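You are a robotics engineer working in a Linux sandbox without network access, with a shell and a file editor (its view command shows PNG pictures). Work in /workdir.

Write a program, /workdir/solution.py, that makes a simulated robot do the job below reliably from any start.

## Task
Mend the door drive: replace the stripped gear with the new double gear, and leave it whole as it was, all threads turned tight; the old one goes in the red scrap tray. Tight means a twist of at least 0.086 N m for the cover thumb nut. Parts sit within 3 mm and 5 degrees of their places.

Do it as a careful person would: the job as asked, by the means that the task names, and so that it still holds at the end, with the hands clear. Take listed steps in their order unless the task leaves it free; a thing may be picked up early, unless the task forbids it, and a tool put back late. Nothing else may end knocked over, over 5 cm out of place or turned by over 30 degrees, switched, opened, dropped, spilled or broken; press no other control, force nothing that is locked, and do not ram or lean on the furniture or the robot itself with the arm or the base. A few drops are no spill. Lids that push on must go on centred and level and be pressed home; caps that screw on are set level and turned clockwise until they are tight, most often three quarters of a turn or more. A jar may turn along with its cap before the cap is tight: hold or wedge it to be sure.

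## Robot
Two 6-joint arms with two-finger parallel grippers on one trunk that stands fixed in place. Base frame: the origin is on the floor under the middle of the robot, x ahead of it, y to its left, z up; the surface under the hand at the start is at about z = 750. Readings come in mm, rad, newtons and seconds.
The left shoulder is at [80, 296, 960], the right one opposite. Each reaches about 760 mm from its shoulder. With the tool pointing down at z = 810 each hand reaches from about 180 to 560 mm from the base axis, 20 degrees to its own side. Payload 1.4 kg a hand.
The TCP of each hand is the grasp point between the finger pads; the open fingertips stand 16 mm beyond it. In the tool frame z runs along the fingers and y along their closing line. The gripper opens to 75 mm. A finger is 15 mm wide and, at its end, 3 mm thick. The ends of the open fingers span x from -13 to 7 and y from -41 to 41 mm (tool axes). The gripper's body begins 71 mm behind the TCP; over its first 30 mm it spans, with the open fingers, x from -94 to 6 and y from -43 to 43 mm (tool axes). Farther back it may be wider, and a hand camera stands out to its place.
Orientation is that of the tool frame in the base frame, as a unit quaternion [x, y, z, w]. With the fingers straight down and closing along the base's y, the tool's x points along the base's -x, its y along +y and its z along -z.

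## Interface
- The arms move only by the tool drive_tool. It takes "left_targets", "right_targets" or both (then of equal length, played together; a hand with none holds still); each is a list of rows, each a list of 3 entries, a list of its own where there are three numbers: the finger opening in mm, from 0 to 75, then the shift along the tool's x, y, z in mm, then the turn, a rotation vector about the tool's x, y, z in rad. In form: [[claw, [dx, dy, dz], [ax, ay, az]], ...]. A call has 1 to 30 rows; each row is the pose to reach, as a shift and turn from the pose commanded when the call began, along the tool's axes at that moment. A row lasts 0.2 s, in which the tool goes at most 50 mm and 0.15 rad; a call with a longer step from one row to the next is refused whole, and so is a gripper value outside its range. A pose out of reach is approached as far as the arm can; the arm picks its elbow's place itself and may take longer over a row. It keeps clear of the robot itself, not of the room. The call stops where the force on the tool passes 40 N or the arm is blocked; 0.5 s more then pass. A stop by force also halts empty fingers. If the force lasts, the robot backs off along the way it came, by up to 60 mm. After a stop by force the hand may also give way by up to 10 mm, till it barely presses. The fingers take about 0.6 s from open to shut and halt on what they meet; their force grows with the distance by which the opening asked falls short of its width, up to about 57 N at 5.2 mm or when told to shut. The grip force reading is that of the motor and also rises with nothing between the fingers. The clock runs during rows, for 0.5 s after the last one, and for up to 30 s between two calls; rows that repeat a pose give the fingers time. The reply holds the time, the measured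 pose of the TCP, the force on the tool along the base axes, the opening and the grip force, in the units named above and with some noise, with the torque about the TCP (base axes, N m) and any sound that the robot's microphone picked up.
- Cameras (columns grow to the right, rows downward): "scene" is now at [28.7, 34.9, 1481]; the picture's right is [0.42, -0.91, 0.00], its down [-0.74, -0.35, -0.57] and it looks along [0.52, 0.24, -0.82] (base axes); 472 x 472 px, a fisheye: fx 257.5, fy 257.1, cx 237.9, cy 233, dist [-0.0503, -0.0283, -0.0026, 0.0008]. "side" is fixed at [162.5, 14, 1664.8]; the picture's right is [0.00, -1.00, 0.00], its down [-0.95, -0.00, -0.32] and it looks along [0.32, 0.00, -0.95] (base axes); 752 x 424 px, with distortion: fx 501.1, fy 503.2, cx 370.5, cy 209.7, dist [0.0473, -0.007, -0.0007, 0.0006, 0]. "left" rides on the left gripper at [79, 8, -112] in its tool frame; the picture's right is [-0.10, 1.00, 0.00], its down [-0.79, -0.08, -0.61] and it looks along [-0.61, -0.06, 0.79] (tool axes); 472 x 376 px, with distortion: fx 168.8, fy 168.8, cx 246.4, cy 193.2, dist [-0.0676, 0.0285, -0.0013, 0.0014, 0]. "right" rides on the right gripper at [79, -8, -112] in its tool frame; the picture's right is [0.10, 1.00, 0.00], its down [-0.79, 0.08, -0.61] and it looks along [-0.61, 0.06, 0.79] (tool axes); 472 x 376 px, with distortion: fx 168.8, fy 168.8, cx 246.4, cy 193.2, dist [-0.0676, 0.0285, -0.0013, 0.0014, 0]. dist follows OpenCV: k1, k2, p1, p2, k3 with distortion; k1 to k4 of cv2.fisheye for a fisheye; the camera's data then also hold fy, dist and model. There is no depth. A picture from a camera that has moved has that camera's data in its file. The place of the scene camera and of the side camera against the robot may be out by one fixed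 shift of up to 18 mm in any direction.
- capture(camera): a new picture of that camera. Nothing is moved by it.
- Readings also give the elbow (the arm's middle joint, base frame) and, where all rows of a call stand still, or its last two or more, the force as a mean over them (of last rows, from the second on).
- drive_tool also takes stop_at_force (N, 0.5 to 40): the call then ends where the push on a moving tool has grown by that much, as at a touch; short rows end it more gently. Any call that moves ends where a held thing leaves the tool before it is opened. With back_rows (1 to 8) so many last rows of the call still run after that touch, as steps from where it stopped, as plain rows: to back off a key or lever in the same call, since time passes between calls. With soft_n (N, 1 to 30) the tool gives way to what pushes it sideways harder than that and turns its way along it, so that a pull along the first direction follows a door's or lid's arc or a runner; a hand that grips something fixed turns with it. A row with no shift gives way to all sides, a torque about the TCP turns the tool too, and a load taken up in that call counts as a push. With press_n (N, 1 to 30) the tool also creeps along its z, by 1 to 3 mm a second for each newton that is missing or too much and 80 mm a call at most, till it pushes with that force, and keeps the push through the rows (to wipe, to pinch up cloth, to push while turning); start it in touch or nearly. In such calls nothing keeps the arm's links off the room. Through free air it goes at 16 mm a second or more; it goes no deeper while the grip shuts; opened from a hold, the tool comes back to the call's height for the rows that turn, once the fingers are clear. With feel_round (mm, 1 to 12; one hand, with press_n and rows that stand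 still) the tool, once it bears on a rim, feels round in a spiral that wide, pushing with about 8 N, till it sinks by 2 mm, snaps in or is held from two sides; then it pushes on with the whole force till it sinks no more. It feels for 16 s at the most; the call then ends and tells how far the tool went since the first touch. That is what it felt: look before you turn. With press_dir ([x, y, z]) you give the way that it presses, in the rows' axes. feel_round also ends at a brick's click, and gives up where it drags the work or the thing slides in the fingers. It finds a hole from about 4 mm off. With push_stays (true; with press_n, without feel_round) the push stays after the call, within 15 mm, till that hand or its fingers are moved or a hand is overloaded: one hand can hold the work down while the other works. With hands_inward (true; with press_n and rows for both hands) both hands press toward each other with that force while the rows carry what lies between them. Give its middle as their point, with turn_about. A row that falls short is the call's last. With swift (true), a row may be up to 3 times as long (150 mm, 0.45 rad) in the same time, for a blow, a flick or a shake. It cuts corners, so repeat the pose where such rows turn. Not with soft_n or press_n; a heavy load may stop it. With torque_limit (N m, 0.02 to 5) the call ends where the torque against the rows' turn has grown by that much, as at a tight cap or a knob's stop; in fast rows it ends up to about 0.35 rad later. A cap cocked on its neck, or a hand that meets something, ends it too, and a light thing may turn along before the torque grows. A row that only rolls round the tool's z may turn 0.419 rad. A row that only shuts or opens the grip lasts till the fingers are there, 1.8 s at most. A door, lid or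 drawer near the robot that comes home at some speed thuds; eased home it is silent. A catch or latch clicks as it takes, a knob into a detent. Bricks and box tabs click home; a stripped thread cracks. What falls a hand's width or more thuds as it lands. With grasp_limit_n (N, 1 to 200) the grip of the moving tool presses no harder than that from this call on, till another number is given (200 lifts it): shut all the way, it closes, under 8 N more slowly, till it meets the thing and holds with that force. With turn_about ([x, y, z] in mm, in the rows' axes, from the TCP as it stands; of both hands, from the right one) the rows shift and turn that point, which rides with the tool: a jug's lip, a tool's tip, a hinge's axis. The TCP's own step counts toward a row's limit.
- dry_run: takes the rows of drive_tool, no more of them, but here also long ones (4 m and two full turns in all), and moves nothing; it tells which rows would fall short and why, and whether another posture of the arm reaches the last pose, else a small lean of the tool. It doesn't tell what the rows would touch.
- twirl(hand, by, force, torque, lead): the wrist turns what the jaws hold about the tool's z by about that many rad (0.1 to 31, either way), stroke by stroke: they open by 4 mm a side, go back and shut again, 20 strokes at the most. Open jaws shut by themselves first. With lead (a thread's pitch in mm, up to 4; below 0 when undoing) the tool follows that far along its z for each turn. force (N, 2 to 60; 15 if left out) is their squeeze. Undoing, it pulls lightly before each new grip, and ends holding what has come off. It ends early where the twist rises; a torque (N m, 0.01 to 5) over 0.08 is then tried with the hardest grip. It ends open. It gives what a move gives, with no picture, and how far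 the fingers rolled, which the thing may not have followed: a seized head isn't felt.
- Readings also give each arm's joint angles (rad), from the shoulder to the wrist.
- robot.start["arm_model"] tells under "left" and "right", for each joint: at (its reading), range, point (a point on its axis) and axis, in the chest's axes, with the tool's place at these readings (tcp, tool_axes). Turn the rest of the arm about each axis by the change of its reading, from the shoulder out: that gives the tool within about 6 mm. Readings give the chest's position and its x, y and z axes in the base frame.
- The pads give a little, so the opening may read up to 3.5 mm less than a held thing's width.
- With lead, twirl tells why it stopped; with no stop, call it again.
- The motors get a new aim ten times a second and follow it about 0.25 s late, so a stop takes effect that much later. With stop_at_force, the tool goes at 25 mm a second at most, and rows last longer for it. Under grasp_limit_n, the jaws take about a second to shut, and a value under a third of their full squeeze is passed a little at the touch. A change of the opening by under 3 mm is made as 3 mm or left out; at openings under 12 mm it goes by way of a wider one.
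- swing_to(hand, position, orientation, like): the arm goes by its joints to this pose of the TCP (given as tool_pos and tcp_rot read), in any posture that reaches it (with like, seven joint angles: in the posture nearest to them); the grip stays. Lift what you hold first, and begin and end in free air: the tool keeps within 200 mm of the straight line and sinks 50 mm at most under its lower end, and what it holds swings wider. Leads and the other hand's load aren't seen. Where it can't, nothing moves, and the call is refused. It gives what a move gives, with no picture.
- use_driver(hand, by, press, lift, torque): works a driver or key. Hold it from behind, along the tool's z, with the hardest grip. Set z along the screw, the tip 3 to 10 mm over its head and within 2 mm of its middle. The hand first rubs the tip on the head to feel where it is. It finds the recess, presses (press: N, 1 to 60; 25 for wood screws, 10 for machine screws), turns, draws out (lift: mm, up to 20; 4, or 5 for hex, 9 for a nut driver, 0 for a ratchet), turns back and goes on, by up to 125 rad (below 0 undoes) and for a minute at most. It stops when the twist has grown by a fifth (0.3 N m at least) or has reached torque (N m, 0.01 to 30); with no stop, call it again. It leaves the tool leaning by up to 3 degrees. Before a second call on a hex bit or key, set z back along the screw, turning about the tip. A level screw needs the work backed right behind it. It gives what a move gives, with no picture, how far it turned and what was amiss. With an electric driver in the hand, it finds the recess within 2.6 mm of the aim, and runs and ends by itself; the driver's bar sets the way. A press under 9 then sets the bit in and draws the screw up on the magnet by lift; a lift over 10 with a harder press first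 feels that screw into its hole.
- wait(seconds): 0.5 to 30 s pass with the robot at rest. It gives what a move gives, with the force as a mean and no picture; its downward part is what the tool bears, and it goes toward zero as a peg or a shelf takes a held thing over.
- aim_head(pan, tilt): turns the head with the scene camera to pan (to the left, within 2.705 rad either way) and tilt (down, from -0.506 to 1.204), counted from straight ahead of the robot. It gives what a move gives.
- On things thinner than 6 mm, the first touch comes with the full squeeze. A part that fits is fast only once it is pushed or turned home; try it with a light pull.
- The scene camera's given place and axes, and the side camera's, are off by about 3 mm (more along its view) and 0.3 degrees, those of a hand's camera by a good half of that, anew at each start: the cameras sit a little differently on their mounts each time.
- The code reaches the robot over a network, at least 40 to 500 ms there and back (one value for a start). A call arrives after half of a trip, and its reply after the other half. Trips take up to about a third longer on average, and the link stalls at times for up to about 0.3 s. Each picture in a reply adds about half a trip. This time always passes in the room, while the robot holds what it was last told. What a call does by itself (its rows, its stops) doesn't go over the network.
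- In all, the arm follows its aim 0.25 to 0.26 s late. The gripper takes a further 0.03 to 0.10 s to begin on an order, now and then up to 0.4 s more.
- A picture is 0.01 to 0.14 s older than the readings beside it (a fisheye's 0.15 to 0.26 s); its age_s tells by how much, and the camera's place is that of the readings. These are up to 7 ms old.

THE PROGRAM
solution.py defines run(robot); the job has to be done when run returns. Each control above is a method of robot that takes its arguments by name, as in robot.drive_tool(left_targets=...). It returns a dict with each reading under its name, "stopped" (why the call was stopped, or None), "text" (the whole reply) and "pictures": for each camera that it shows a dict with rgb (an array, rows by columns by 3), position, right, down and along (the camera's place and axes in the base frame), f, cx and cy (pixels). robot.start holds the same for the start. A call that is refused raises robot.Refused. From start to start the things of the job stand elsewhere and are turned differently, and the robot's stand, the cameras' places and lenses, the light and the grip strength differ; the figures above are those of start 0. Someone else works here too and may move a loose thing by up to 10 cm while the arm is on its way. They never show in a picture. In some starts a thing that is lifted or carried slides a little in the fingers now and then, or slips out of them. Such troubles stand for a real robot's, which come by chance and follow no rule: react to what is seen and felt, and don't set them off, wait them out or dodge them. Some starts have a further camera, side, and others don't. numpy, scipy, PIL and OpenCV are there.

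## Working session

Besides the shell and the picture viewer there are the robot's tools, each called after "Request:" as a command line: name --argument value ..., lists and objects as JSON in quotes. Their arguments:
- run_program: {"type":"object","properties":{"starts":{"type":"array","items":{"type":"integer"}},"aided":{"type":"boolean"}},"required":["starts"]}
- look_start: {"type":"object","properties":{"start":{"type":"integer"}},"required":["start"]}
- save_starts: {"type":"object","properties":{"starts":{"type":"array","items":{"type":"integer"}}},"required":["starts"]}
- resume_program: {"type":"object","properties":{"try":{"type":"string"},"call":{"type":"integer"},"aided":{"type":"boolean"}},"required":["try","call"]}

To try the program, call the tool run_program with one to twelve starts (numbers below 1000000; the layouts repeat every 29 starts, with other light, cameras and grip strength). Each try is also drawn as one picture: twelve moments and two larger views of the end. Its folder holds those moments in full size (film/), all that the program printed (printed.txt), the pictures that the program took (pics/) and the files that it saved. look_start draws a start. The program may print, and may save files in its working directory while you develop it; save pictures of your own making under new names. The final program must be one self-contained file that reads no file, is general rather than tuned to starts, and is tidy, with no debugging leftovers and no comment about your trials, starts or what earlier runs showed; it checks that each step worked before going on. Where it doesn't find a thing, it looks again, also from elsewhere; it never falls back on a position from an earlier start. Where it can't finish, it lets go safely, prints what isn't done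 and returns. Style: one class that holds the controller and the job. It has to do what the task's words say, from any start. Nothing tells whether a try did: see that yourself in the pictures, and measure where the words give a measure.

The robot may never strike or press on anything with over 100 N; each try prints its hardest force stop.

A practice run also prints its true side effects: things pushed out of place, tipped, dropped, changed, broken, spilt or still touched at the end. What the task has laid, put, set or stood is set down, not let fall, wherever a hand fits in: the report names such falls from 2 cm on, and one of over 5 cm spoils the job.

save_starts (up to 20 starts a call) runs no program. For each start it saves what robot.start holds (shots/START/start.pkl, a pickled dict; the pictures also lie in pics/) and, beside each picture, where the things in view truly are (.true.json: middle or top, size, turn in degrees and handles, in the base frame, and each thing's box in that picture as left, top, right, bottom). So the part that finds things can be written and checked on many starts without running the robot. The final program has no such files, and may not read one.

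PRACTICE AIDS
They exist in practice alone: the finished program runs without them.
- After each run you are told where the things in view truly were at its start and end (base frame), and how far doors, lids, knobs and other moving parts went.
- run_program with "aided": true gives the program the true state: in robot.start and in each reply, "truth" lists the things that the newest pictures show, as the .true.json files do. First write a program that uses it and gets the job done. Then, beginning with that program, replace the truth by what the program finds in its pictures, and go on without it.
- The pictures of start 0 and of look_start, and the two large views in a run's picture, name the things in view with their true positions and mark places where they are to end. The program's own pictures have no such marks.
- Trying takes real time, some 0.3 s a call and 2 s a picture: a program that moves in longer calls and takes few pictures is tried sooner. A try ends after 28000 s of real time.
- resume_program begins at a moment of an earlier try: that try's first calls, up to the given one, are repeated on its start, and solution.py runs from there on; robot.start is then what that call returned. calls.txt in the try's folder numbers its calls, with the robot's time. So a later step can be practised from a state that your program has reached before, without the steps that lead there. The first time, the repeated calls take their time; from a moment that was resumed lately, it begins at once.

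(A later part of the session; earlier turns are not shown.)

Request:
run_program --starts '[46,20,45,47,55,39,38,51,32,27,12,6]' --aided true

```text
start 46: the program crashed; ended at 528 s after 335 calls; force stops 0; side effects: none; picture: runs/019_start46/film.png
truly, at the start (base frame, mm): double gear middle [208.0, 160.0, 770.0], turned -30.0 degrees; drive cover middle [371.0, 74.0, 808.0], turned -45.0 degrees; cover thumb nut middle [371.0, 74.0, 831.0], turned -45.0 degrees; red scrap tray top [539.0, -48.0, 762.0], turned -45.0 degrees; door drive middle [371.0, 74.0, 796.0], turned -45.0 degrees; drive board middle [350.0, 53.0, 754.0], turned -45.0 degrees; drive leaflet middle [544.0, 219.0, 886.0], turned -45.0 degrees; scrap tray middle [539.0, -48.0, 767.0], turned -45.0 degrees; polish tin lid middle [279.0, 499.0, 766.0], turned -45.0 degrees; polish tin middle [279.0, 499.0, 759.0], turned -45.0 degrees; lamp tester middle [152.0, 533.0, 764.0], turned -45.0 degrees; craft mat middle [636.0, 283.0, 751.0], turned -45.0 degrees; battery lid middle [130.0, 545.0, 773.0], turned to -0.0 degrees (shut 0.0, open 115.0)
truly, at the end (base frame, mm): double gear middle [349.0, 94.0, 806.0], turned 45.0 degrees; drive cover middle [367.0, 76.0, 808.0], turned -44.0 degrees; cover thumb nut middle [305.0, 165.0, 764.0], turned -137.0 degrees; stripped gear middle [316.0, 207.0, 770.0], turned -45.0 degrees; red scrap tray top [539.0, -48.0, 762.0], turned -45.0 degrees; door drive middle [367.0, 77.0, 796.0], turned -44.0 degrees; drive board middle [350.0, 53.0, 754.0], turned -45.0 degrees; drive leaflet middle [544.0, 219.0, 886.0], turned -45.0 degrees; scrap tray middle [539.0, -48.0, 767.0], turned -45.0 degrees; polish tin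 lid middle [279.0, 499.0, 766.0], turned -45.0 degrees; polish tin middle [279.0, 499.0, 759.0], turned -45.0 degrees; craft mat middle [636.0, 283.0, 751.0], turned -45.0 degrees; lamp tester middle [152.0, 533.0, 764.0], turned -45.0 degrees; battery lid middle [130.0, 545.0, 773.0], turned to -0.0 degrees (shut 0.0, open 115.0)
truly, parts that move: battery lid turns from 0 (shut) to 115 (open) degrees: -0 at the start, -0 to -0 on the way, -0 at the end; turntable key slides from 0 (shut) to 2 (open) mm: -0 at the start, -0 to -0 on the way, -0 at the end; turntable plate turns from 0 (shut) to 360 (open) degrees: 0 at the start, 0 to 0 on the way, 0 at the end; bit case lid turns from 0 (shut) to 125 (open) degrees: -0 at the start, -0 to -0 on the way, -0 at the end; tweezer leg turns from 0 (shut) to 2 (open) degrees: -0 at the start, -0 to -0 on the way, -0 at the end
Done: find the drive.
Done: take off the nut.
Done: take off the cover.
Done: take out the output gear.
Done: take out the stripped gear.
Done: fit the new gear.
Done: fit the output gear.
Done: fit the cover.
the nut slipped out of the fingers
Traceback (most recent call last):
  File "solution.py", line 4, in run
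    c=Dev(Rec(robot));c.target='nut';c.run()
                                     ~~~~~^^
  File "/workdir/dev/job.py", line 1374, in run
    step()
    ~~~~^^
  File "/workdir/dev/rec.py", line 85, in g
    try: f()
         ~^^
  File "/workdir/dev/job.py", line 1266, in screw_nut_on
    self.put_on(nut, NUT_PLACE)
    ~~~~~~~~~~~^^^^^^^^^^^^^^^^
  File "/workdir/dev/job.py", line 1143, in put_on
    self.fetch(arm, thing)
    ~~~~~~~~~~^^^^^^^^^^^^
  File "/workdir/dev/job.py", line 950, in fetch
    self.pick(arm, thing, least_lean)
    ~~~~~~~~~^^^^^^^^^^^^^^^^^^^^^^^^
  File "/workdir/dev/rec.py", line 78, in pick
    def pick(c,arm,thing,*a,**k): c.target=thing.name;return super().pick(arm,thing,*a,**k)
                                                             ~~~~~~~~~~~~^^^^^^^^^^^^^^^^^^
  File "/workdir/dev/job.py", line 934, in pick
    R, mounted = self.choose_grip(arm, thing, least_lean, blind), thing.mounted
                 ~~~~~~~~~~~~~~~~^^^^^^^^^^^^^^^^^^^^^^^^^^^^^^^
  File "/workdir/dev/job.py", line 863, in choose_grip
    but = [thing] + ([other for other in self.known() if other.mounted] + [self.drive]) * thing.mounted
                    ~~~~~~~~~~~~~~~~~~~~~~~~~~~~~~~~~~~~~~~~~~~~~~~~~~~~~~~~~~~~~~~~~~~~^~~~~~~~~~~~~~~
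TypeError: can't multiply sequence by non-int of type 'numpy.bool'

start 20: the program ran to its end; ended at 1098 s after 637 calls; force stops 1, the hardest at 40 N; side effects: none; picture: runs/019_start20/film.png
truly, at the start (base frame, mm): double gear middle [204.0, 183.0, 770.0], turned 73.0 degrees; drive cover middle [371.0, 74.0, 808.0], turned -45.0 degrees; cover thumb nut middle [371.0, 74.0, 831.0], turned -45.0 degrees; red scrap tray top [539.0, -48.0, 762.0], turned -45.0 degrees; door drive middle [371.0, 74.0, 796.0], turned -45.0 degrees; drive board middle [350.0, 53.0, 754.0], turned -45.0 degrees; drive leaflet middle [544.0, 219.0, 886.0], turned -45.0 degrees; scrap tray middle [539.0, -48.0, 767.0], turned -45.0 degrees; polish tin lid middle [279.0, 499.0, 766.0], turned -45.0 degrees; polish tin middle [279.0, 499.0, 759.0], turned -45.0 degrees; console screw bag middle [487.0, 469.0, 755.0]; lamp tester middle [151.0, 533.0, 764.0], turned -45.0 degrees; craft mat middle [636.0, 283.0, 751.0], turned -45.0 degrees; battery lid middle [130.0, 545.0, 773.0], turned to -0.0 degrees (shut 0.0, open 115.0)
truly, at the end (base frame, mm): double gear middle [347.0, 95.0, 806.0], turned 81.0 degrees; drive cover middle [364.0, 78.0, 808.0], turned -45.0 degrees; cover thumb nut middle [364.0, 78.0, 831.0], turned -175.0 degrees; stripped gear middle [434.0, -22.0, 770.0], turned -46.0 degrees; red scrap tray top [539.0, -47.0, 762.0], turned -45.0 degrees; polish tin lid middle [279.0, 499.0, 766.0], turned -45.0 degrees; polish tin middle [279.0, 499.0, 759.0], turned -45.0 degrees; lamp tester middle [151.0, 533.0, 764.0], turned -45.0 degrees; battery lid middle [130.0, 545.0, 773.0], turned to -0.0 degrees (shut 0.0, open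 115.0); drive leaflet middle [544.0, 219.0, 886.0], turned -45.0 degrees; door drive middle [364.0, 78.0, 796.0], turned -45.0 degrees; model bonnet middle [32.0, 605.0, 754.0], turned -45.0 degrees; turntable plate middle [283.0, 686.0, 780.0], turned to 0.0 degrees (shut 0.0, open 360.0); turntable middle [273.0, 677.0, 763.0], turned -45.0 degrees; drive board middle [350.0, 54.0, 754.0], turned -45.0 degrees; rechargeable cell middle [115.0, 698.0, 757.0], turned -45.0 degrees
truly, parts that move: battery lid turns from 0 (shut) to 115 (open) degrees: -0 at the start, -0 to -0 on the way, -0 at the end; turntable key slides from 0 (shut) to 2 (open) mm: -0 at the start, -0 to -0 on the way, -0 at the end; turntable plate turns from 0 (shut) to 360 (open) degrees: 0 at the start, 0 to 0 on the way, 0 at the end; bit case lid turns from 0 (shut) to 125 (open) degrees: -0 at the start, -0 to -0 on the way, -0 at the end; tweezer leg turns from 0 (shut) to 2 (open) degrees: -0 at the start, -0 to -0 on the way, -0 at the end
Done: find the drive.
Done: take off the nut.
Done: take off the cover.
Done: take out the output gear.
Done: take out the stripped gear.
Done: fit the new gear.
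Done: fit the output gear.
Done: fit the cover.
The nut took 6.1 turns, against 6.0 to undo it, and 0.01 N m.
Stopped: the nut doesn't get tight.
Not done: screw the nut tight; put the stripped gear in the tray.

start 45: the program ran to its end; ended at 886 s after 426 calls; force stops 0; side effects: none; picture: runs/019_start45/film.png
truly, at the start (base frame, mm): double gear middle [602.0, 88.0, 770.0], turned -123.0 degrees; drive cover middle [515.0, 90.0, 808.0], turned -90.0 degrees; cover thumb nut middle [515.0, 90.0, 831.0], turned -90.0 degrees; red scrap tray top [547.0, -115.0, 762.0], turned -90.0 degrees; drive board middle [485.0, 90.0, 754.0], turned -90.0 degrees; door drive middle [515.0, 90.0, 796.0], turned -90.0 degrees; scrap tray middle [547.0, -115.0, 767.0], turned -90.0 degrees; drive leaflet middle [740.0, 70.0, 886.0], turned -90.0 degrees
truly, at the end (base frame, mm): double gear middle [515.0, 115.0, 806.0], turned -148.0 degrees; drive cover middle [515.0, 90.0, 808.0], turned -90.0 degrees; cover thumb nut middle [515.0, 90.0, 831.0], turned -70.0 degrees; stripped gear middle [539.0, -119.0, 774.0], turned -104.0 degrees; red scrap tray top [547.0, -115.0, 762.0], turned -90.0 degrees; drive board middle [485.0, 90.0, 754.0], turned -90.0 degrees; door drive middle [515.0, 90.0, 796.0], turned -90.0 degrees
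truly, parts that move: battery lid turns from 0 (shut) to 115 (open) degrees: -0 at the start, -0 to -0 on the way, -0 at the end; tweezer leg turns from 0 (shut) to 2 (open) degrees: -0 at the start, -0 to -0 on the way, -0 at the end
Done: find the drive.
Done: take off the nut.
Done: take off the cover.
Done: take out the output gear.
Done: take out the stripped gear.
Done: fit the new gear.
Done: fit the output gear.
Done: fit the cover.
The nut took 6.1 turns, against 6.6 to undo it, and 0.14 N m.
Done: screw the nut tight.
Done: put the stripped gear in the tray.

start 47: the program ran to its end; ended at 1027 s after 568 calls; force stops 0; side effects: none; picture: runs/019_start47/film.png
truly, at the start (base frame, mm): double gear middle [542.0, 173.0, 770.0], turned 164.0 degrees; drive cover middle [477.0, 110.0, 808.0], turned -45.0 degrees; cover thumb nut middle [477.0, 110.0, 831.0], turned -45.0 degrees; red scrap tray top [645.0, -12.0, 762.0], turned -45.0 degrees; door drive middle [477.0, 110.0, 796.0], turned -45.0 degrees; drive board middle [456.0, 89.0, 754.0], turned -45.0 degrees; drive leaflet middle [650.0, 255.0, 886.0], turned -45.0 degrees; polish tin lid middle [385.0, 534.0, 766.0], turned -45.0 degrees; polish tin middle [385.0, 534.0, 759.0], turned -45.0 degrees; tester switch middle [256.0, 545.0, 777.0], slid to 0.0 (shut 0.0, open 12.0); lamp tester middle [257.0, 569.0, 764.0], turned -45.0 degrees; scrap tray middle [645.0, -12.0, 767.0], turned -45.0 degrees; battery lid middle [236.0, 580.0, 773.0], turned to -0.0 degrees (shut 0.0, open 115.0)
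truly, at the end (base frame, mm): double gear middle [441.0, 134.0, 806.0], turned 99.0 degrees; drive cover middle [459.0, 118.0, 808.0], turned -44.0 degrees; cover thumb nut middle [459.0, 117.0, 831.0], turned 162.0 degrees; stripped gear middle [652.0, -7.0, 774.0], turned -72.0 degrees; red scrap tray top [653.0, -8.0, 762.0], turned -45.0 degrees; battery lid middle [236.0, 580.0, 773.0], turned to -0.0 degrees (shut 0.0, open 115.0); lamp tester middle [257.0, 569.0, 764.0], turned -45.0 degrees; polish tin lid middle [385.0, 534.0, 766.0], turned -45.0 degrees; model bonnet middle [138.0, 641.0, 754.0], turned -45.0 degrees; door drive middle [459.0, 117.0, 796.0], turned -44.0 degrees; rechargeable cell middle [222.0, 733.0, 757.0], turned -45.0 degrees; drive board middle [456.0, 89.0, 754.0], turned -45.0 degrees; model roof panel middle [82.0, 717.0, 758.0], turned -45.0 degrees; turntable plate middle [389.0, 721.0, 780.0], turned to 0.0 degrees (shut 0.0, open 360.0); rechargeable cell middle [207.0, 747.0, 757.0], turned -45.0 degrees; turntable middle [379.0, 712.0, 763.0], turned -45.0 degrees
truly, parts that move: tester switch slides from 0 (shut) to 12 (open) mm: 0 at the start, 0 to 0 on the way, 0 at the end; battery lid turns from 0 (shut) to 115 (open) degrees: -0 at the start, -0 to -0 on the way, -0 at the end; turntable plate turns from 0 (shut) to 360 (open) degrees: 0 at the start, 0 to 0 on the way, 0 at the end
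Done: find the drive.
Done: take off the nut.
Done: take off the cover.
Done: take out the output gear.
Done: take out the stripped gear.
Done: fit the new gear.
Done: fit the output gear.
Done: fit the cover.
The nut took 6.2 turns, against 6.0 to undo it, and 0.23 N m.
Done: screw the nut tight.
Done: put the stripped gear in the tray.

start 55: the program ran to its end; ended at 913 s after 760 calls; force stops 0; side effects: none; picture: runs/019_start55/film.png
truly, at the start (base frame, mm): double gear middle [439.0, 58.0, 770.0], turned -177.0 degrees; drive cover middle [515.0, 90.0, 808.0], turned -90.0 degrees; cover thumb nut middle [515.0, 90.0, 831.0], turned -90.0 degrees; red scrap tray top [547.0, -115.0, 762.0], turned -90.0 degrees; drive board middle [485.0, 90.0, 754.0], turned -90.0 degrees; door drive middle [515.0, 90.0, 796.0], turned -90.0 degrees; scrap tray middle [547.0, -115.0, 767.0], turned -90.0 degrees
truly, at the end (base frame, mm): double gear middle [515.0, 114.0, 806.0], turned -178.0 degrees; output gear middle [515.0, 89.0, 810.0], turned -98.0 degrees; drive cover middle [402.0, 88.0, 775.0], turned -89.0 degrees; cover thumb nut middle [513.0, 232.0, 764.0], turned 130.0 degrees; stripped gear middle [423.0, -17.0, 770.0], turned -90.0 degrees; red scrap tray top [547.0, -115.0, 762.0], turned -90.0 degrees; drive board middle [485.0, 90.0, 754.0], turned -90.0 degrees; door drive middle [515.0, 89.0, 796.0], turned -90.0 degrees
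truly, parts that move: tester switch slides from 0 (shut) to 12 (open) mm: 0 at the start, 0 to 0 on the way, 0 at the end; battery lid turns from 0 (shut) to 115 (open) degrees: -0 at the start, -0 to -0 on the way, -0 at the end; tweezer leg turns from 0 (shut) to 2 (open) degrees: -0 at the start, -0 to -0 on the way, -0 at the end
Done: find the drive.
Done: take off the nut.
Done: take off the cover.
Done: take out the output gear.
Done: take out the stripped gear.
Done: fit the new gear.
Done: fit the output gear.
the cover slipped out of the fingers
Stopped: the cover could not be fitted.
Not done: fit the cover; screw the nut tight; put the stripped gear in the tray.

start 39: the program ran to its end; ended at 936 s after 436 calls; force stops 0; side effects: none; picture: runs/019_start39/film.png
truly, at the start (base frame, mm): double gear middle [330.0, -10.0, 770.0], turned 168.0 degrees; drive cover middle [407.0, 39.0, 808.0], turned -45.0 degrees; cover thumb nut middle [407.0, 39.0, 831.0], turned -45.0 degrees; red scrap tray top [574.0, -83.0, 762.0], turned -45.0 degrees; door drive middle [407.0, 39.0, 796.0], turned -45.0 degrees; drive board middle [385.0, 18.0, 754.0], turned -45.0 degrees; drive leaflet middle [580.0, 184.0, 886.0], turned -45.0 degrees; scrap tray middle [574.0, -83.0, 767.0], turned -45.0 degrees; polish tin lid middle [315.0, 463.0, 766.0], turned -45.0 degrees; polish tin middle [315.0, 463.0, 759.0], turned -45.0 degrees; tester switch middle [186.0, 474.0, 777.0], slid to 0.0 (shut 0.0, open 12.0); lamp tester middle [187.0, 498.0, 764.0], turned -45.0 degrees; craft mat middle [672.0, 247.0, 751.0], turned -45.0 degrees; battery lid middle [165.0, 510.0, 773.0], turned to -0.0 degrees (shut 0.0, open 115.0)
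truly, at the end (base frame, mm): double gear middle [384.0, 61.0, 806.0], turned 168.0 degrees; drive cover middle [402.0, 43.0, 808.0], turned -45.0 degrees; cover thumb nut middle [402.0, 43.0, 831.0], turned -166.0 degrees; stripped gear middle [569.0, -83.0, 774.0], turned -78.0 degrees; red scrap tray top [574.0, -83.0, 762.0], turned -45.0 degrees; tester switch middle [186.0, 474.0, 777.0], slid to 0.0 (shut 0.0, open 12.0); polish tin lid middle [315.0, 463.0, 766.0], turned -45.0 degrees; polish tin middle [315.0, 463.0, 759.0], turned -45.0 degrees; lamp tester middle [187.0, 498.0, 764.0], turned -45.0 degrees; battery lid middle [165.0, 510.0, 773.0], turned to -0.0 degrees (shut 0.0, open 115.0); turntable key middle [268.0, 600.0, 767.0], slid to -0.0 (shut 0.0, open 2.0); model bonnet middle [68.0, 570.0, 754.0], turned -45.0 degrees; turntable plate middle [318.0, 651.0, 780.0], turned to 0.0 degrees (shut 0.0, open 360.0); turntable middle [309.0, 641.0, 763.0], turned -45.0 degrees; rechargeable cell middle [151.0, 662.0, 757.0], turned -45.0 degrees; bit case lid middle [479.0, 569.0, 768.0], turned to -0.0 degrees (shut 0.0, open 125.0)
truly, parts that move: tester switch slides from 0 (shut) to 12 (open) mm: 0 at the start, 0 to 0 on the way, 0 at the end; battery lid turns from 0 (shut) to 115 (open) degrees: -0 at the start, -0 to -0 on the way, -0 at the end; turntable key slides from 0 (shut) to 2 (open) mm: -0 at the start, -0 to -0 on the way, -0 at the end; turntable plate turns from 0 (shut) to 360 (open) degrees: 0 at the start, 0 to 0 on the way, 0 at the end; bit case lid turns from 0 (shut) to 125 (open) degrees: -0 at the start, -0 to -0 on the way, -0 at the end; tweezer leg turns from 0 (shut) to 2 (open) degrees: -0 at the start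, -0 to -0 on the way, -0 at the end
Done: find the drive.
Done: take off the nut.
Done: take off the cover.
Done: take out the output gear.
Done: take out the stripped gear.
Done: fit the new gear.
Done: fit the output gear.
Done: fit the cover.
The nut took 6.1 turns, against 6.0 to undo it, and 0.12 N m.
Done: screw the nut tight.
Done: put the stripped gear in the tray.

start 38: the program ran to its end; ended at 719 s after 394 calls; force stops 0; side effects: none; picture: runs/019_start38/film.png
truly, at the start (base frame, mm): double gear middle [348.0, 51.0, 770.0], turned 151.0 degrees; drive cover middle [442.0, 74.0, 808.0], turned -45.0 degrees; cover thumb nut middle [442.0, 74.0, 831.0], turned -45.0 degrees; red scrap tray top [610.0, -48.0, 762.0], turned -45.0 degrees; drive board middle [421.0, 53.0, 754.0], turned -45.0 degrees; door drive middle [442.0, 74.0, 796.0], turned -45.0 degrees; scrap tray middle [610.0, -48.0, 767.0], turned -45.0 degrees; drive leaflet middle [615.0, 219.0, 886.0], turned -45.0 degrees; tester switch middle [221.0, 510.0, 777.0], slid to 0.0 (shut 0.0, open 12.0); polish tin lid middle [350.0, 499.0, 766.0], turned -45.0 degrees; polish tin middle [350.0, 499.0, 759.0], turned -45.0 degrees; lamp tester middle [222.0, 534.0, 764.0], turned -45.0 degrees; battery lid middle [200.0, 545.0, 773.0], turned to -0.0 degrees (shut 0.0, open 115.0)
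truly, at the end (base frame, mm): double gear middle [419.0, 96.0, 806.0], turned 151.0 degrees; drive cover middle [437.0, 78.0, 808.0], turned -45.0 degrees; cover thumb nut middle [437.0, 78.0, 831.0], turned -166.0 degrees; stripped gear middle [613.0, -47.0, 774.0], turned -81.0 degrees; red scrap tray top [610.0, -48.0, 762.0], turned -45.0 degrees; lamp tester middle [222.0, 534.0, 764.0], turned -45.0 degrees; battery lid middle [200.0, 545.0, 773.0], turned to -0.0 degrees (shut 0.0, open 115.0); polish tin lid middle [350.0, 499.0, 766.0], turned -45.0 degrees; polish tin middle [350.0, 499.0, 759.0], turned -45.0 degrees; model bonnet middle [103.0, 605.0, 754.0], turned -45.0 degrees; turntable key middle [303.0, 636.0, 767.0], slid to -0.0 (shut 0.0, open 2.0); turntable plate middle [353.0, 686.0, 780.0], turned to 0.0 degrees (shut 0.0, open 360.0); rechargeable cell middle [186.0, 698.0, 757.0], turned -45.0 degrees; turntable middle [344.0, 677.0, 763.0], turned -45.0 degrees; door drive middle [437.0, 78.0, 796.0], turned -45.0 degrees; rechargeable cell middle [172.0, 712.0, 757.0], turned -45.0 degrees
truly, parts that move: tester switch slides from 0 (shut) to 12 (open) mm: 0 at the start, 0 to 0 on the way, 0 at the end; battery lid turns from 0 (shut) to 115 (open) degrees: -0 at the start, -0 to -0 on the way, -0 at the end; turntable key slides from 0 (shut) to 2 (open) mm: -0 at the start, -0 to -0 on the way, -0 at the end; turntable plate turns from 0 (shut) to 360 (open) degrees: 0 at the start, 0 to 0 on the way, 0 at the end; tweezer leg turns from 0 (shut) to 2 (open) degrees: -0 at the start, -0 to -0 on the way, -0 at the end; bit case lid turns from 0 (shut) to 125 (open) degrees: -0 at the start, -0 to -0 on the way, -0 at the end
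Done: find the drive.
Done: take off the nut.
Done: take off the cover.
Done: take out the output gear.
Done: take out the stripped gear.
Done: fit the new gear.
Done: fit the output gear.
Done: fit the cover.
The nut took 6.1 turns, against 6.0 to undo it, and 0.13 N m.
Done: screw the nut tight.
Done: put the stripped gear in the tray.

start 51: the program ran to its end; ended at 789 s after 465 calls; force stops 0; side effects: none; picture: runs/019_start51/film.png
truly, at the start (base frame, mm): double gear middle [431.0, 218.0, 770.0], turned 25.0 degrees; drive cover middle [415.0, -10.0, 808.0], turned -90.0 degrees; cover thumb nut middle [415.0, -10.0, 831.0], turned -90.0 degrees; red scrap tray top [447.0, -215.0, 762.0], turned -90.0 degrees; scrap tray middle [447.0, -215.0, 767.0], turned -90.0 degrees; door drive middle [415.0, -10.0, 796.0], turned -90.0 degrees; drive board middle [385.0, -10.0, 754.0], turned -90.0 degrees; drive leaflet middle [640.0, -30.0, 886.0], turned -90.0 degrees
truly, at the end (base frame, mm): double gear middle [411.0, 18.0, 806.0], turned 26.0 degrees; drive cover middle [411.0, -7.0, 808.0], turned -90.0 degrees; cover thumb nut middle [411.0, -7.0, 831.0], turned 108.0 degrees; stripped gear middle [442.0, -216.0, 774.0], turned -137.0 degrees; red scrap tray top [447.0, -215.0, 762.0], turned -90.0 degrees; scrap tray middle [447.0, -215.0, 767.0], turned -90.0 degrees; tester switch middle [567.0, 454.0, 777.0], slid to 0.0 (shut 0.0, open 12.0); battery lid middle [577.0, 493.0, 773.0], turned to -0.0 degrees (shut 0.0, open 115.0); lamp tester middle [584.0, 470.0, 764.0], turned -90.0 degrees; drive board middle [385.0, -10.0, 754.0], turned -90.0 degrees; door drive middle [411.0, -7.0, 796.0], turned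 -90.0 degrees
truly, parts that move: tester switch slides from 0 (shut) to 12 (open) mm: 0 at the start, 0 to 0 on the way, 0 at the end; battery lid turns from 0 (shut) to 115 (open) degrees: -0 at the start, -0 to -0 on the way, -0 at the end
Done: find the drive.
Done: take off the nut.
Done: take off the cover.
Done: take out the output gear.
Done: take out the stripped gear.
Done: fit the new gear.
Done: fit the output gear.
Done: fit the cover.
The nut took 6.1 turns, against 6.0 to undo it, and 0.13 N m.
Done: screw the nut tight.
Done: put the stripped gear in the tray.

start 32: the program ran to its end; ended at 1087 s after 806 calls; force stops 0; side effects: none; picture: runs/019_start32/film.png
truly, at the start (base frame, mm): double gear middle [433.0, 180.0, 770.0], turned -63.0 degrees; drive cover middle [465.0, 40.0, 808.0], turned -90.0 degrees; cover thumb nut middle [465.0, 40.0, 831.0], turned -90.0 degrees; red scrap tray top [497.0, -165.0, 762.0], turned -90.0 degrees; door drive middle [465.0, 40.0, 796.0], turned -90.0 degrees; drive board middle [435.0, 40.0, 754.0], turned -90.0 degrees; scrap tray middle [497.0, -165.0, 767.0], turned -90.0 degrees; drive leaflet middle [690.0, 20.0, 886.0], turned -90.0 degrees
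truly, at the end (base frame, mm): double gear middle [461.0, 66.0, 806.0], turned -63.0 degrees; output gear middle [461.0, 41.0, 810.0], turned -79.0 degrees; drive cover middle [359.0, 17.0, 775.0], turned -89.0 degrees; cover thumb nut middle [497.0, 180.0, 764.0], turned -51.0 degrees; stripped gear middle [360.0, 168.0, 770.0], turned -90.0 degrees; red scrap tray top [497.0, -166.0, 762.0], turned -90.0 degrees; scrap tray middle [497.0, -166.0, 767.0], turned -90.0 degrees; drive board middle [435.0, 39.0, 754.0], turned -90.0 degrees; door drive middle [462.0, 41.0, 796.0], turned -89.0 degrees
truly, parts that move: battery lid turns from 0 (shut) to 115 (open) degrees: -0 at the start, -0 to -0 on the way, -0 at the end; bit case lid turns from 0 (shut) to 125 (open) degrees: -0 at the start, -0 to -0 on the way, -0 at the end
Done: find the drive.
Done: take off the nut.
Done: take off the cover.
Done: take out the output gear.
Done: take out the stripped gear.
Done: fit the new gear.
Done: fit the output gear.
Stopped: the cover could not be fitted.
Not done: fit the cover; screw the nut tight; put the stripped gear in the tray.

start 27: the program ran to its end; ended at 939 s after 555 calls; force stops 0; side effects: none; picture: runs/019_start27/film.png
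truly, at the start (base frame, mm): double gear middle [274.0, 113.0, 770.0], turned 31.0 degrees; drive cover middle [442.0, 4.0, 808.0], turned -45.0 degrees; cover thumb nut middle [442.0, 4.0, 831.0], turned -45.0 degrees; red scrap tray top [610.0, -119.0, 762.0], turned -45.0 degrees; door drive middle [442.0, 4.0, 796.0], turned -45.0 degrees; drive board middle [421.0, -18.0, 754.0], turned -45.0 degrees; scrap tray middle [610.0, -119.0, 767.0], turned -45.0 degrees; drive leaflet middle [615.0, 148.0, 886.0], turned -45.0 degrees; tester switch middle [221.0, 439.0, 777.0], slid to 0.0 (shut 0.0, open 12.0); polish tin lid middle [350.0, 428.0, 766.0], turned -45.0 degrees; polish tin middle [350.0, 428.0, 759.0], turned -45.0 degrees; lamp tester middle [222.0, 463.0, 764.0], turned -45.0 degrees; battery lid middle [201.0, 474.0, 773.0], turned to -0.0 degrees (shut 0.0, open 115.0)
truly, at the end (base frame, mm): double gear middle [412.0, 29.0, 806.0], turned 50.0 degrees; drive cover middle [430.0, 12.0, 808.0], turned -45.0 degrees; cover thumb nut middle [430.0, 11.0, 831.0], turned -165.0 degrees; stripped gear middle [604.0, -120.0, 774.0], turned -82.0 degrees; red scrap tray top [610.0, -118.0, 762.0], turned -45.0 degrees; tester switch middle [221.0, 439.0, 777.0], slid to 0.0 (shut 0.0, open 12.0); battery lid middle [201.0, 474.0, 773.0], turned to -0.0 degrees (shut 0.0, open 115.0); lamp tester middle [222.0, 463.0, 764.0], turned -45.0 degrees; polish tin lid middle [350.0, 428.0, 766.0], turned -45.0 degrees; polish tin middle [350.0, 428.0, 759.0], turned -45.0 degrees; turntable key middle [303.0, 565.0, 767.0], slid to -0.0 (shut 0.0, open 2.0); model bonnet middle [103.0, 535.0, 754.0], turned -45.0 degrees; rechargeable cell middle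 [186.0, 627.0, 757.0], turned -45.0 degrees; turntable plate middle [354.0, 615.0, 780.0], turned to 0.0 degrees (shut 0.0, open 360.0); turntable middle [344.0, 606.0, 763.0], turned -45.0 degrees; rechargeable cell middle [172.0, 641.0, 757.0], turned -45.0 degrees
truly, parts that move: tester switch slides from 0 (shut) to 12 (open) mm: 0 at the start, 0 to 0 on the way, 0 at the end; battery lid turns from 0 (shut) to 115 (open) degrees: -0 at the start, -0 to -0 on the way, -0 at the end; turntable key slides from 0 (shut) to 2 (open) mm: -0 at the start, -0 to -0 on the way, -0 at the end; turntable plate turns from 0 (shut) to 360 (open) degrees: 0 at the start, 0 to 0 on the way, 0 at the end
Done: find the drive.
Done: take off the nut.
Done: take off the cover.
Done: take out the output gear.
Done: take out the stripped gear.
Done: fit the new gear.
Done: fit the output gear.
Done: fit the cover.
The nut took 6.1 turns, against 6.0 to undo it, and 0.17 N m.
Done: screw the nut tight.
Done: put the stripped gear in the tray.

start 12: the program ran to its end; ended at 781 s after 392 calls; force stops 1, the hardest at 40 N; side effects: none; picture: runs/019_start12/film.png
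truly, at the start (base frame, mm): double gear middle [268.0, 196.0, 770.0], turned -31.0 degrees; drive cover middle [442.0, 74.0, 808.0], turned -45.0 degrees; cover thumb nut middle [442.0, 74.0, 831.0], turned -45.0 degrees; red scrap tray top [610.0, -48.0, 762.0], turned -45.0 degrees; drive board middle [421.0, 53.0, 754.0], turned -45.0 degrees; door drive middle [442.0, 74.0, 796.0], turned -45.0 degrees; drive leaflet middle [615.0, 219.0, 886.0], turned -45.0 degrees; polish tin lid middle [350.0, 499.0, 766.0], turned -45.0 degrees; polish tin middle [350.0, 499.0, 759.0], turned -45.0 degrees; tester switch middle [221.0, 510.0, 777.0], slid to 0.0 (shut 0.0, open 12.0); lamp tester middle [222.0, 533.0, 764.0], turned -45.0 degrees; battery lid middle [201.0, 545.0, 773.0], turned to -0.0 degrees (shut 0.0, open 115.0); scrap tray middle [610.0, -48.0, 767.0], turned -45.0 degrees
truly, at the end (base frame, mm): double gear middle [418.0, 95.0, 806.0], turned -15.0 degrees; drive cover middle [436.0, 78.0, 808.0], turned -44.0 degrees; cover thumb nut middle [436.0, 78.0, 831.0], turned -174.0 degrees; stripped gear middle [605.0, -46.0, 774.0], turned -80.0 degrees; red scrap tray top [612.0, -47.0, 762.0], turned -45.0 degrees; lamp tester middle [222.0, 533.0, 764.0], turned -45.0 degrees; battery lid middle [201.0, 545.0, 773.0], turned to -0.0 degrees (shut 0.0, open 115.0); polish tin lid middle [350.0, 499.0, 766.0], turned -45.0 degrees; polish tin middle [350.0, 499.0, 759.0], turned -45.0 degrees; model bonnet middle [103.0, 605.0, 754.0], turned -45.0 degrees; turntable plate middle [354.0, 686.0, 780.0], turned to 0.0 degrees (shut 0.0, open 360.0); rechargeable cell middle [186.0, 698.0, 757.0], turned -45.0 degrees; turntable middle [344.0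, 677.0, 763.0], turned -45.0 degrees; rechargeable cell middle [172.0, 712.0, 757.0], turned -45.0 degrees; door drive middle [436.0, 78.0, 796.0], turned -44.0 degrees; lid middle [148.0, 736.0, 792.0], turned -45.0 degrees
truly, parts that move: tester switch slides from 0 (shut) to 12 (open) mm: 0 at the start, 0 to 0 on the way, 0 at the end; battery lid turns from 0 (shut) to 115 (open) degrees: -0 at the start, -0 to -0 on the way, -0 at the end; turntable key slides from 0 (shut) to 2 (open) mm: -0 at the start, -0 to -0 on the way, -0 at the end; turntable plate turns from 0 (shut) to 360 (open) degrees: 0 at the start, 0 to 0 on the way, 0 at the end
Done: find the drive.
Done: take off the nut.
Done: take off the cover.
Done: take out the output gear.
Done: take out the stripped gear.
Done: fit the new gear.
Done: fit the output gear.
Done: fit the cover.
The nut took 6.1 turns, against 6.0 to undo it, and 0.12 N m.
Done: screw the nut tight.
Done: put the stripped gear in the tray.

start 6: the program ran to its end; ended at 1009 s after 601 calls; force stops 0; side effects: none; picture: runs/019_start6/film.png
truly, at the start (base frame, mm): double gear middle [329.0, 267.0, 770.0], turned 140.0 degrees; drive cover middle [477.0, 110.0, 808.0], turned -45.0 degrees; cover thumb nut middle [477.0, 110.0, 831.0], turned -45.0 degrees; red scrap tray top [645.0, -12.0, 762.0], turned -45.0 degrees; door drive middle [477.0, 110.0, 796.0], turned -45.0 degrees; drive board middle [456.0, 89.0, 754.0], turned -45.0 degrees; drive leaflet middle [650.0, 255.0, 886.0], turned -45.0 degrees; polish tin lid middle [385.0, 534.0, 766.0], turned -45.0 degrees; tester switch middle [256.0, 545.0, 777.0], slid to 0.0 (shut 0.0, open 12.0); polish tin middle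 [385.0, 534.0, 759.0], turned -45.0 degrees; lamp tester middle [257.0, 569.0, 764.0], turned -45.0 degrees; battery lid middle [236.0, 580.0, 773.0], turned to -0.0 degrees (shut 0.0, open 115.0); scrap tray middle [645.0, -12.0, 767.0], turned -45.0 degrees
truly, at the end (base frame, mm): double gear middle [456.0, 133.0, 806.0], turned 137.0 degrees; drive cover middle [472.0, 114.0, 808.0], turned -46.0 degrees; cover thumb nut middle [473.0, 114.0, 831.0], turned 119.0 degrees; stripped gear middle [635.0, -18.0, 774.0], turned -75.0 degrees; red scrap tray top [648.0, -11.0, 762.0], turned -46.0 degrees; tester switch middle [256.0, 545.0, 777.0], slid to 0.0 (shut 0.0, open 12.0); battery lid middle [236.0, 580.0, 773.0], turned to -0.0 degrees (shut 0.0, open 115.0); lamp tester middle [257.0, 569.0, 764.0], turned -45.0 degrees; model bonnet middle [138.0, 641.0, 754.0], turned -45.0 degrees; door drive middle [473.0, 114.0, 796.0], turned -46.0 degrees; drive board middle [456.0, 89.0, 754.0], turned -45.0 degrees; rechargeable cell middle [222.0, 733.0, 757.0], turned -45.0 degrees; model roof panel middle [82.0, 717.0, 758.0], turned -45.0 degrees; turntable plate middle [389.0, 721.0, 780.0], turned to 0.0 degrees (shut 0.0, open 360.0); rechargeable cell middle [207.0, 747.0, 757.0], turned -45.0 degrees; turntable middle [379.0, 712.0, 763.0], turned -45.0 degrees
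truly, parts that move: tester switch slides from 0 (shut) to 12 (open) mm: 0 at the start, 0 to 0 on the way, 0 at the end; battery lid turns from 0 (shut) to 115 (open) degrees: -0 at the start, -0 to -0 on the way, -0 at the end; turntable key slides from 0 (shut) to 2 (open) mm: -0 at the start, -0 to -0 on the way, -0 at the end; turntable plate turns from 0 (shut) to 360 (open) degrees: 0 at the start, 0 to 0 on the way, 0 at the end
Done: find the drive.
Done: take off the nut.
Done: take off the cover.
Done: take out the output gear.
Done: take out the stripped gear.
Done: fit the new gear.
Done: fit the output gear.
Done: fit the cover.
The nut took 6.3 turns, against 6.0 to undo it, and 0.11 N m.
Done: screw the nut tight.
Done: put the stripped gear in the tray.
```

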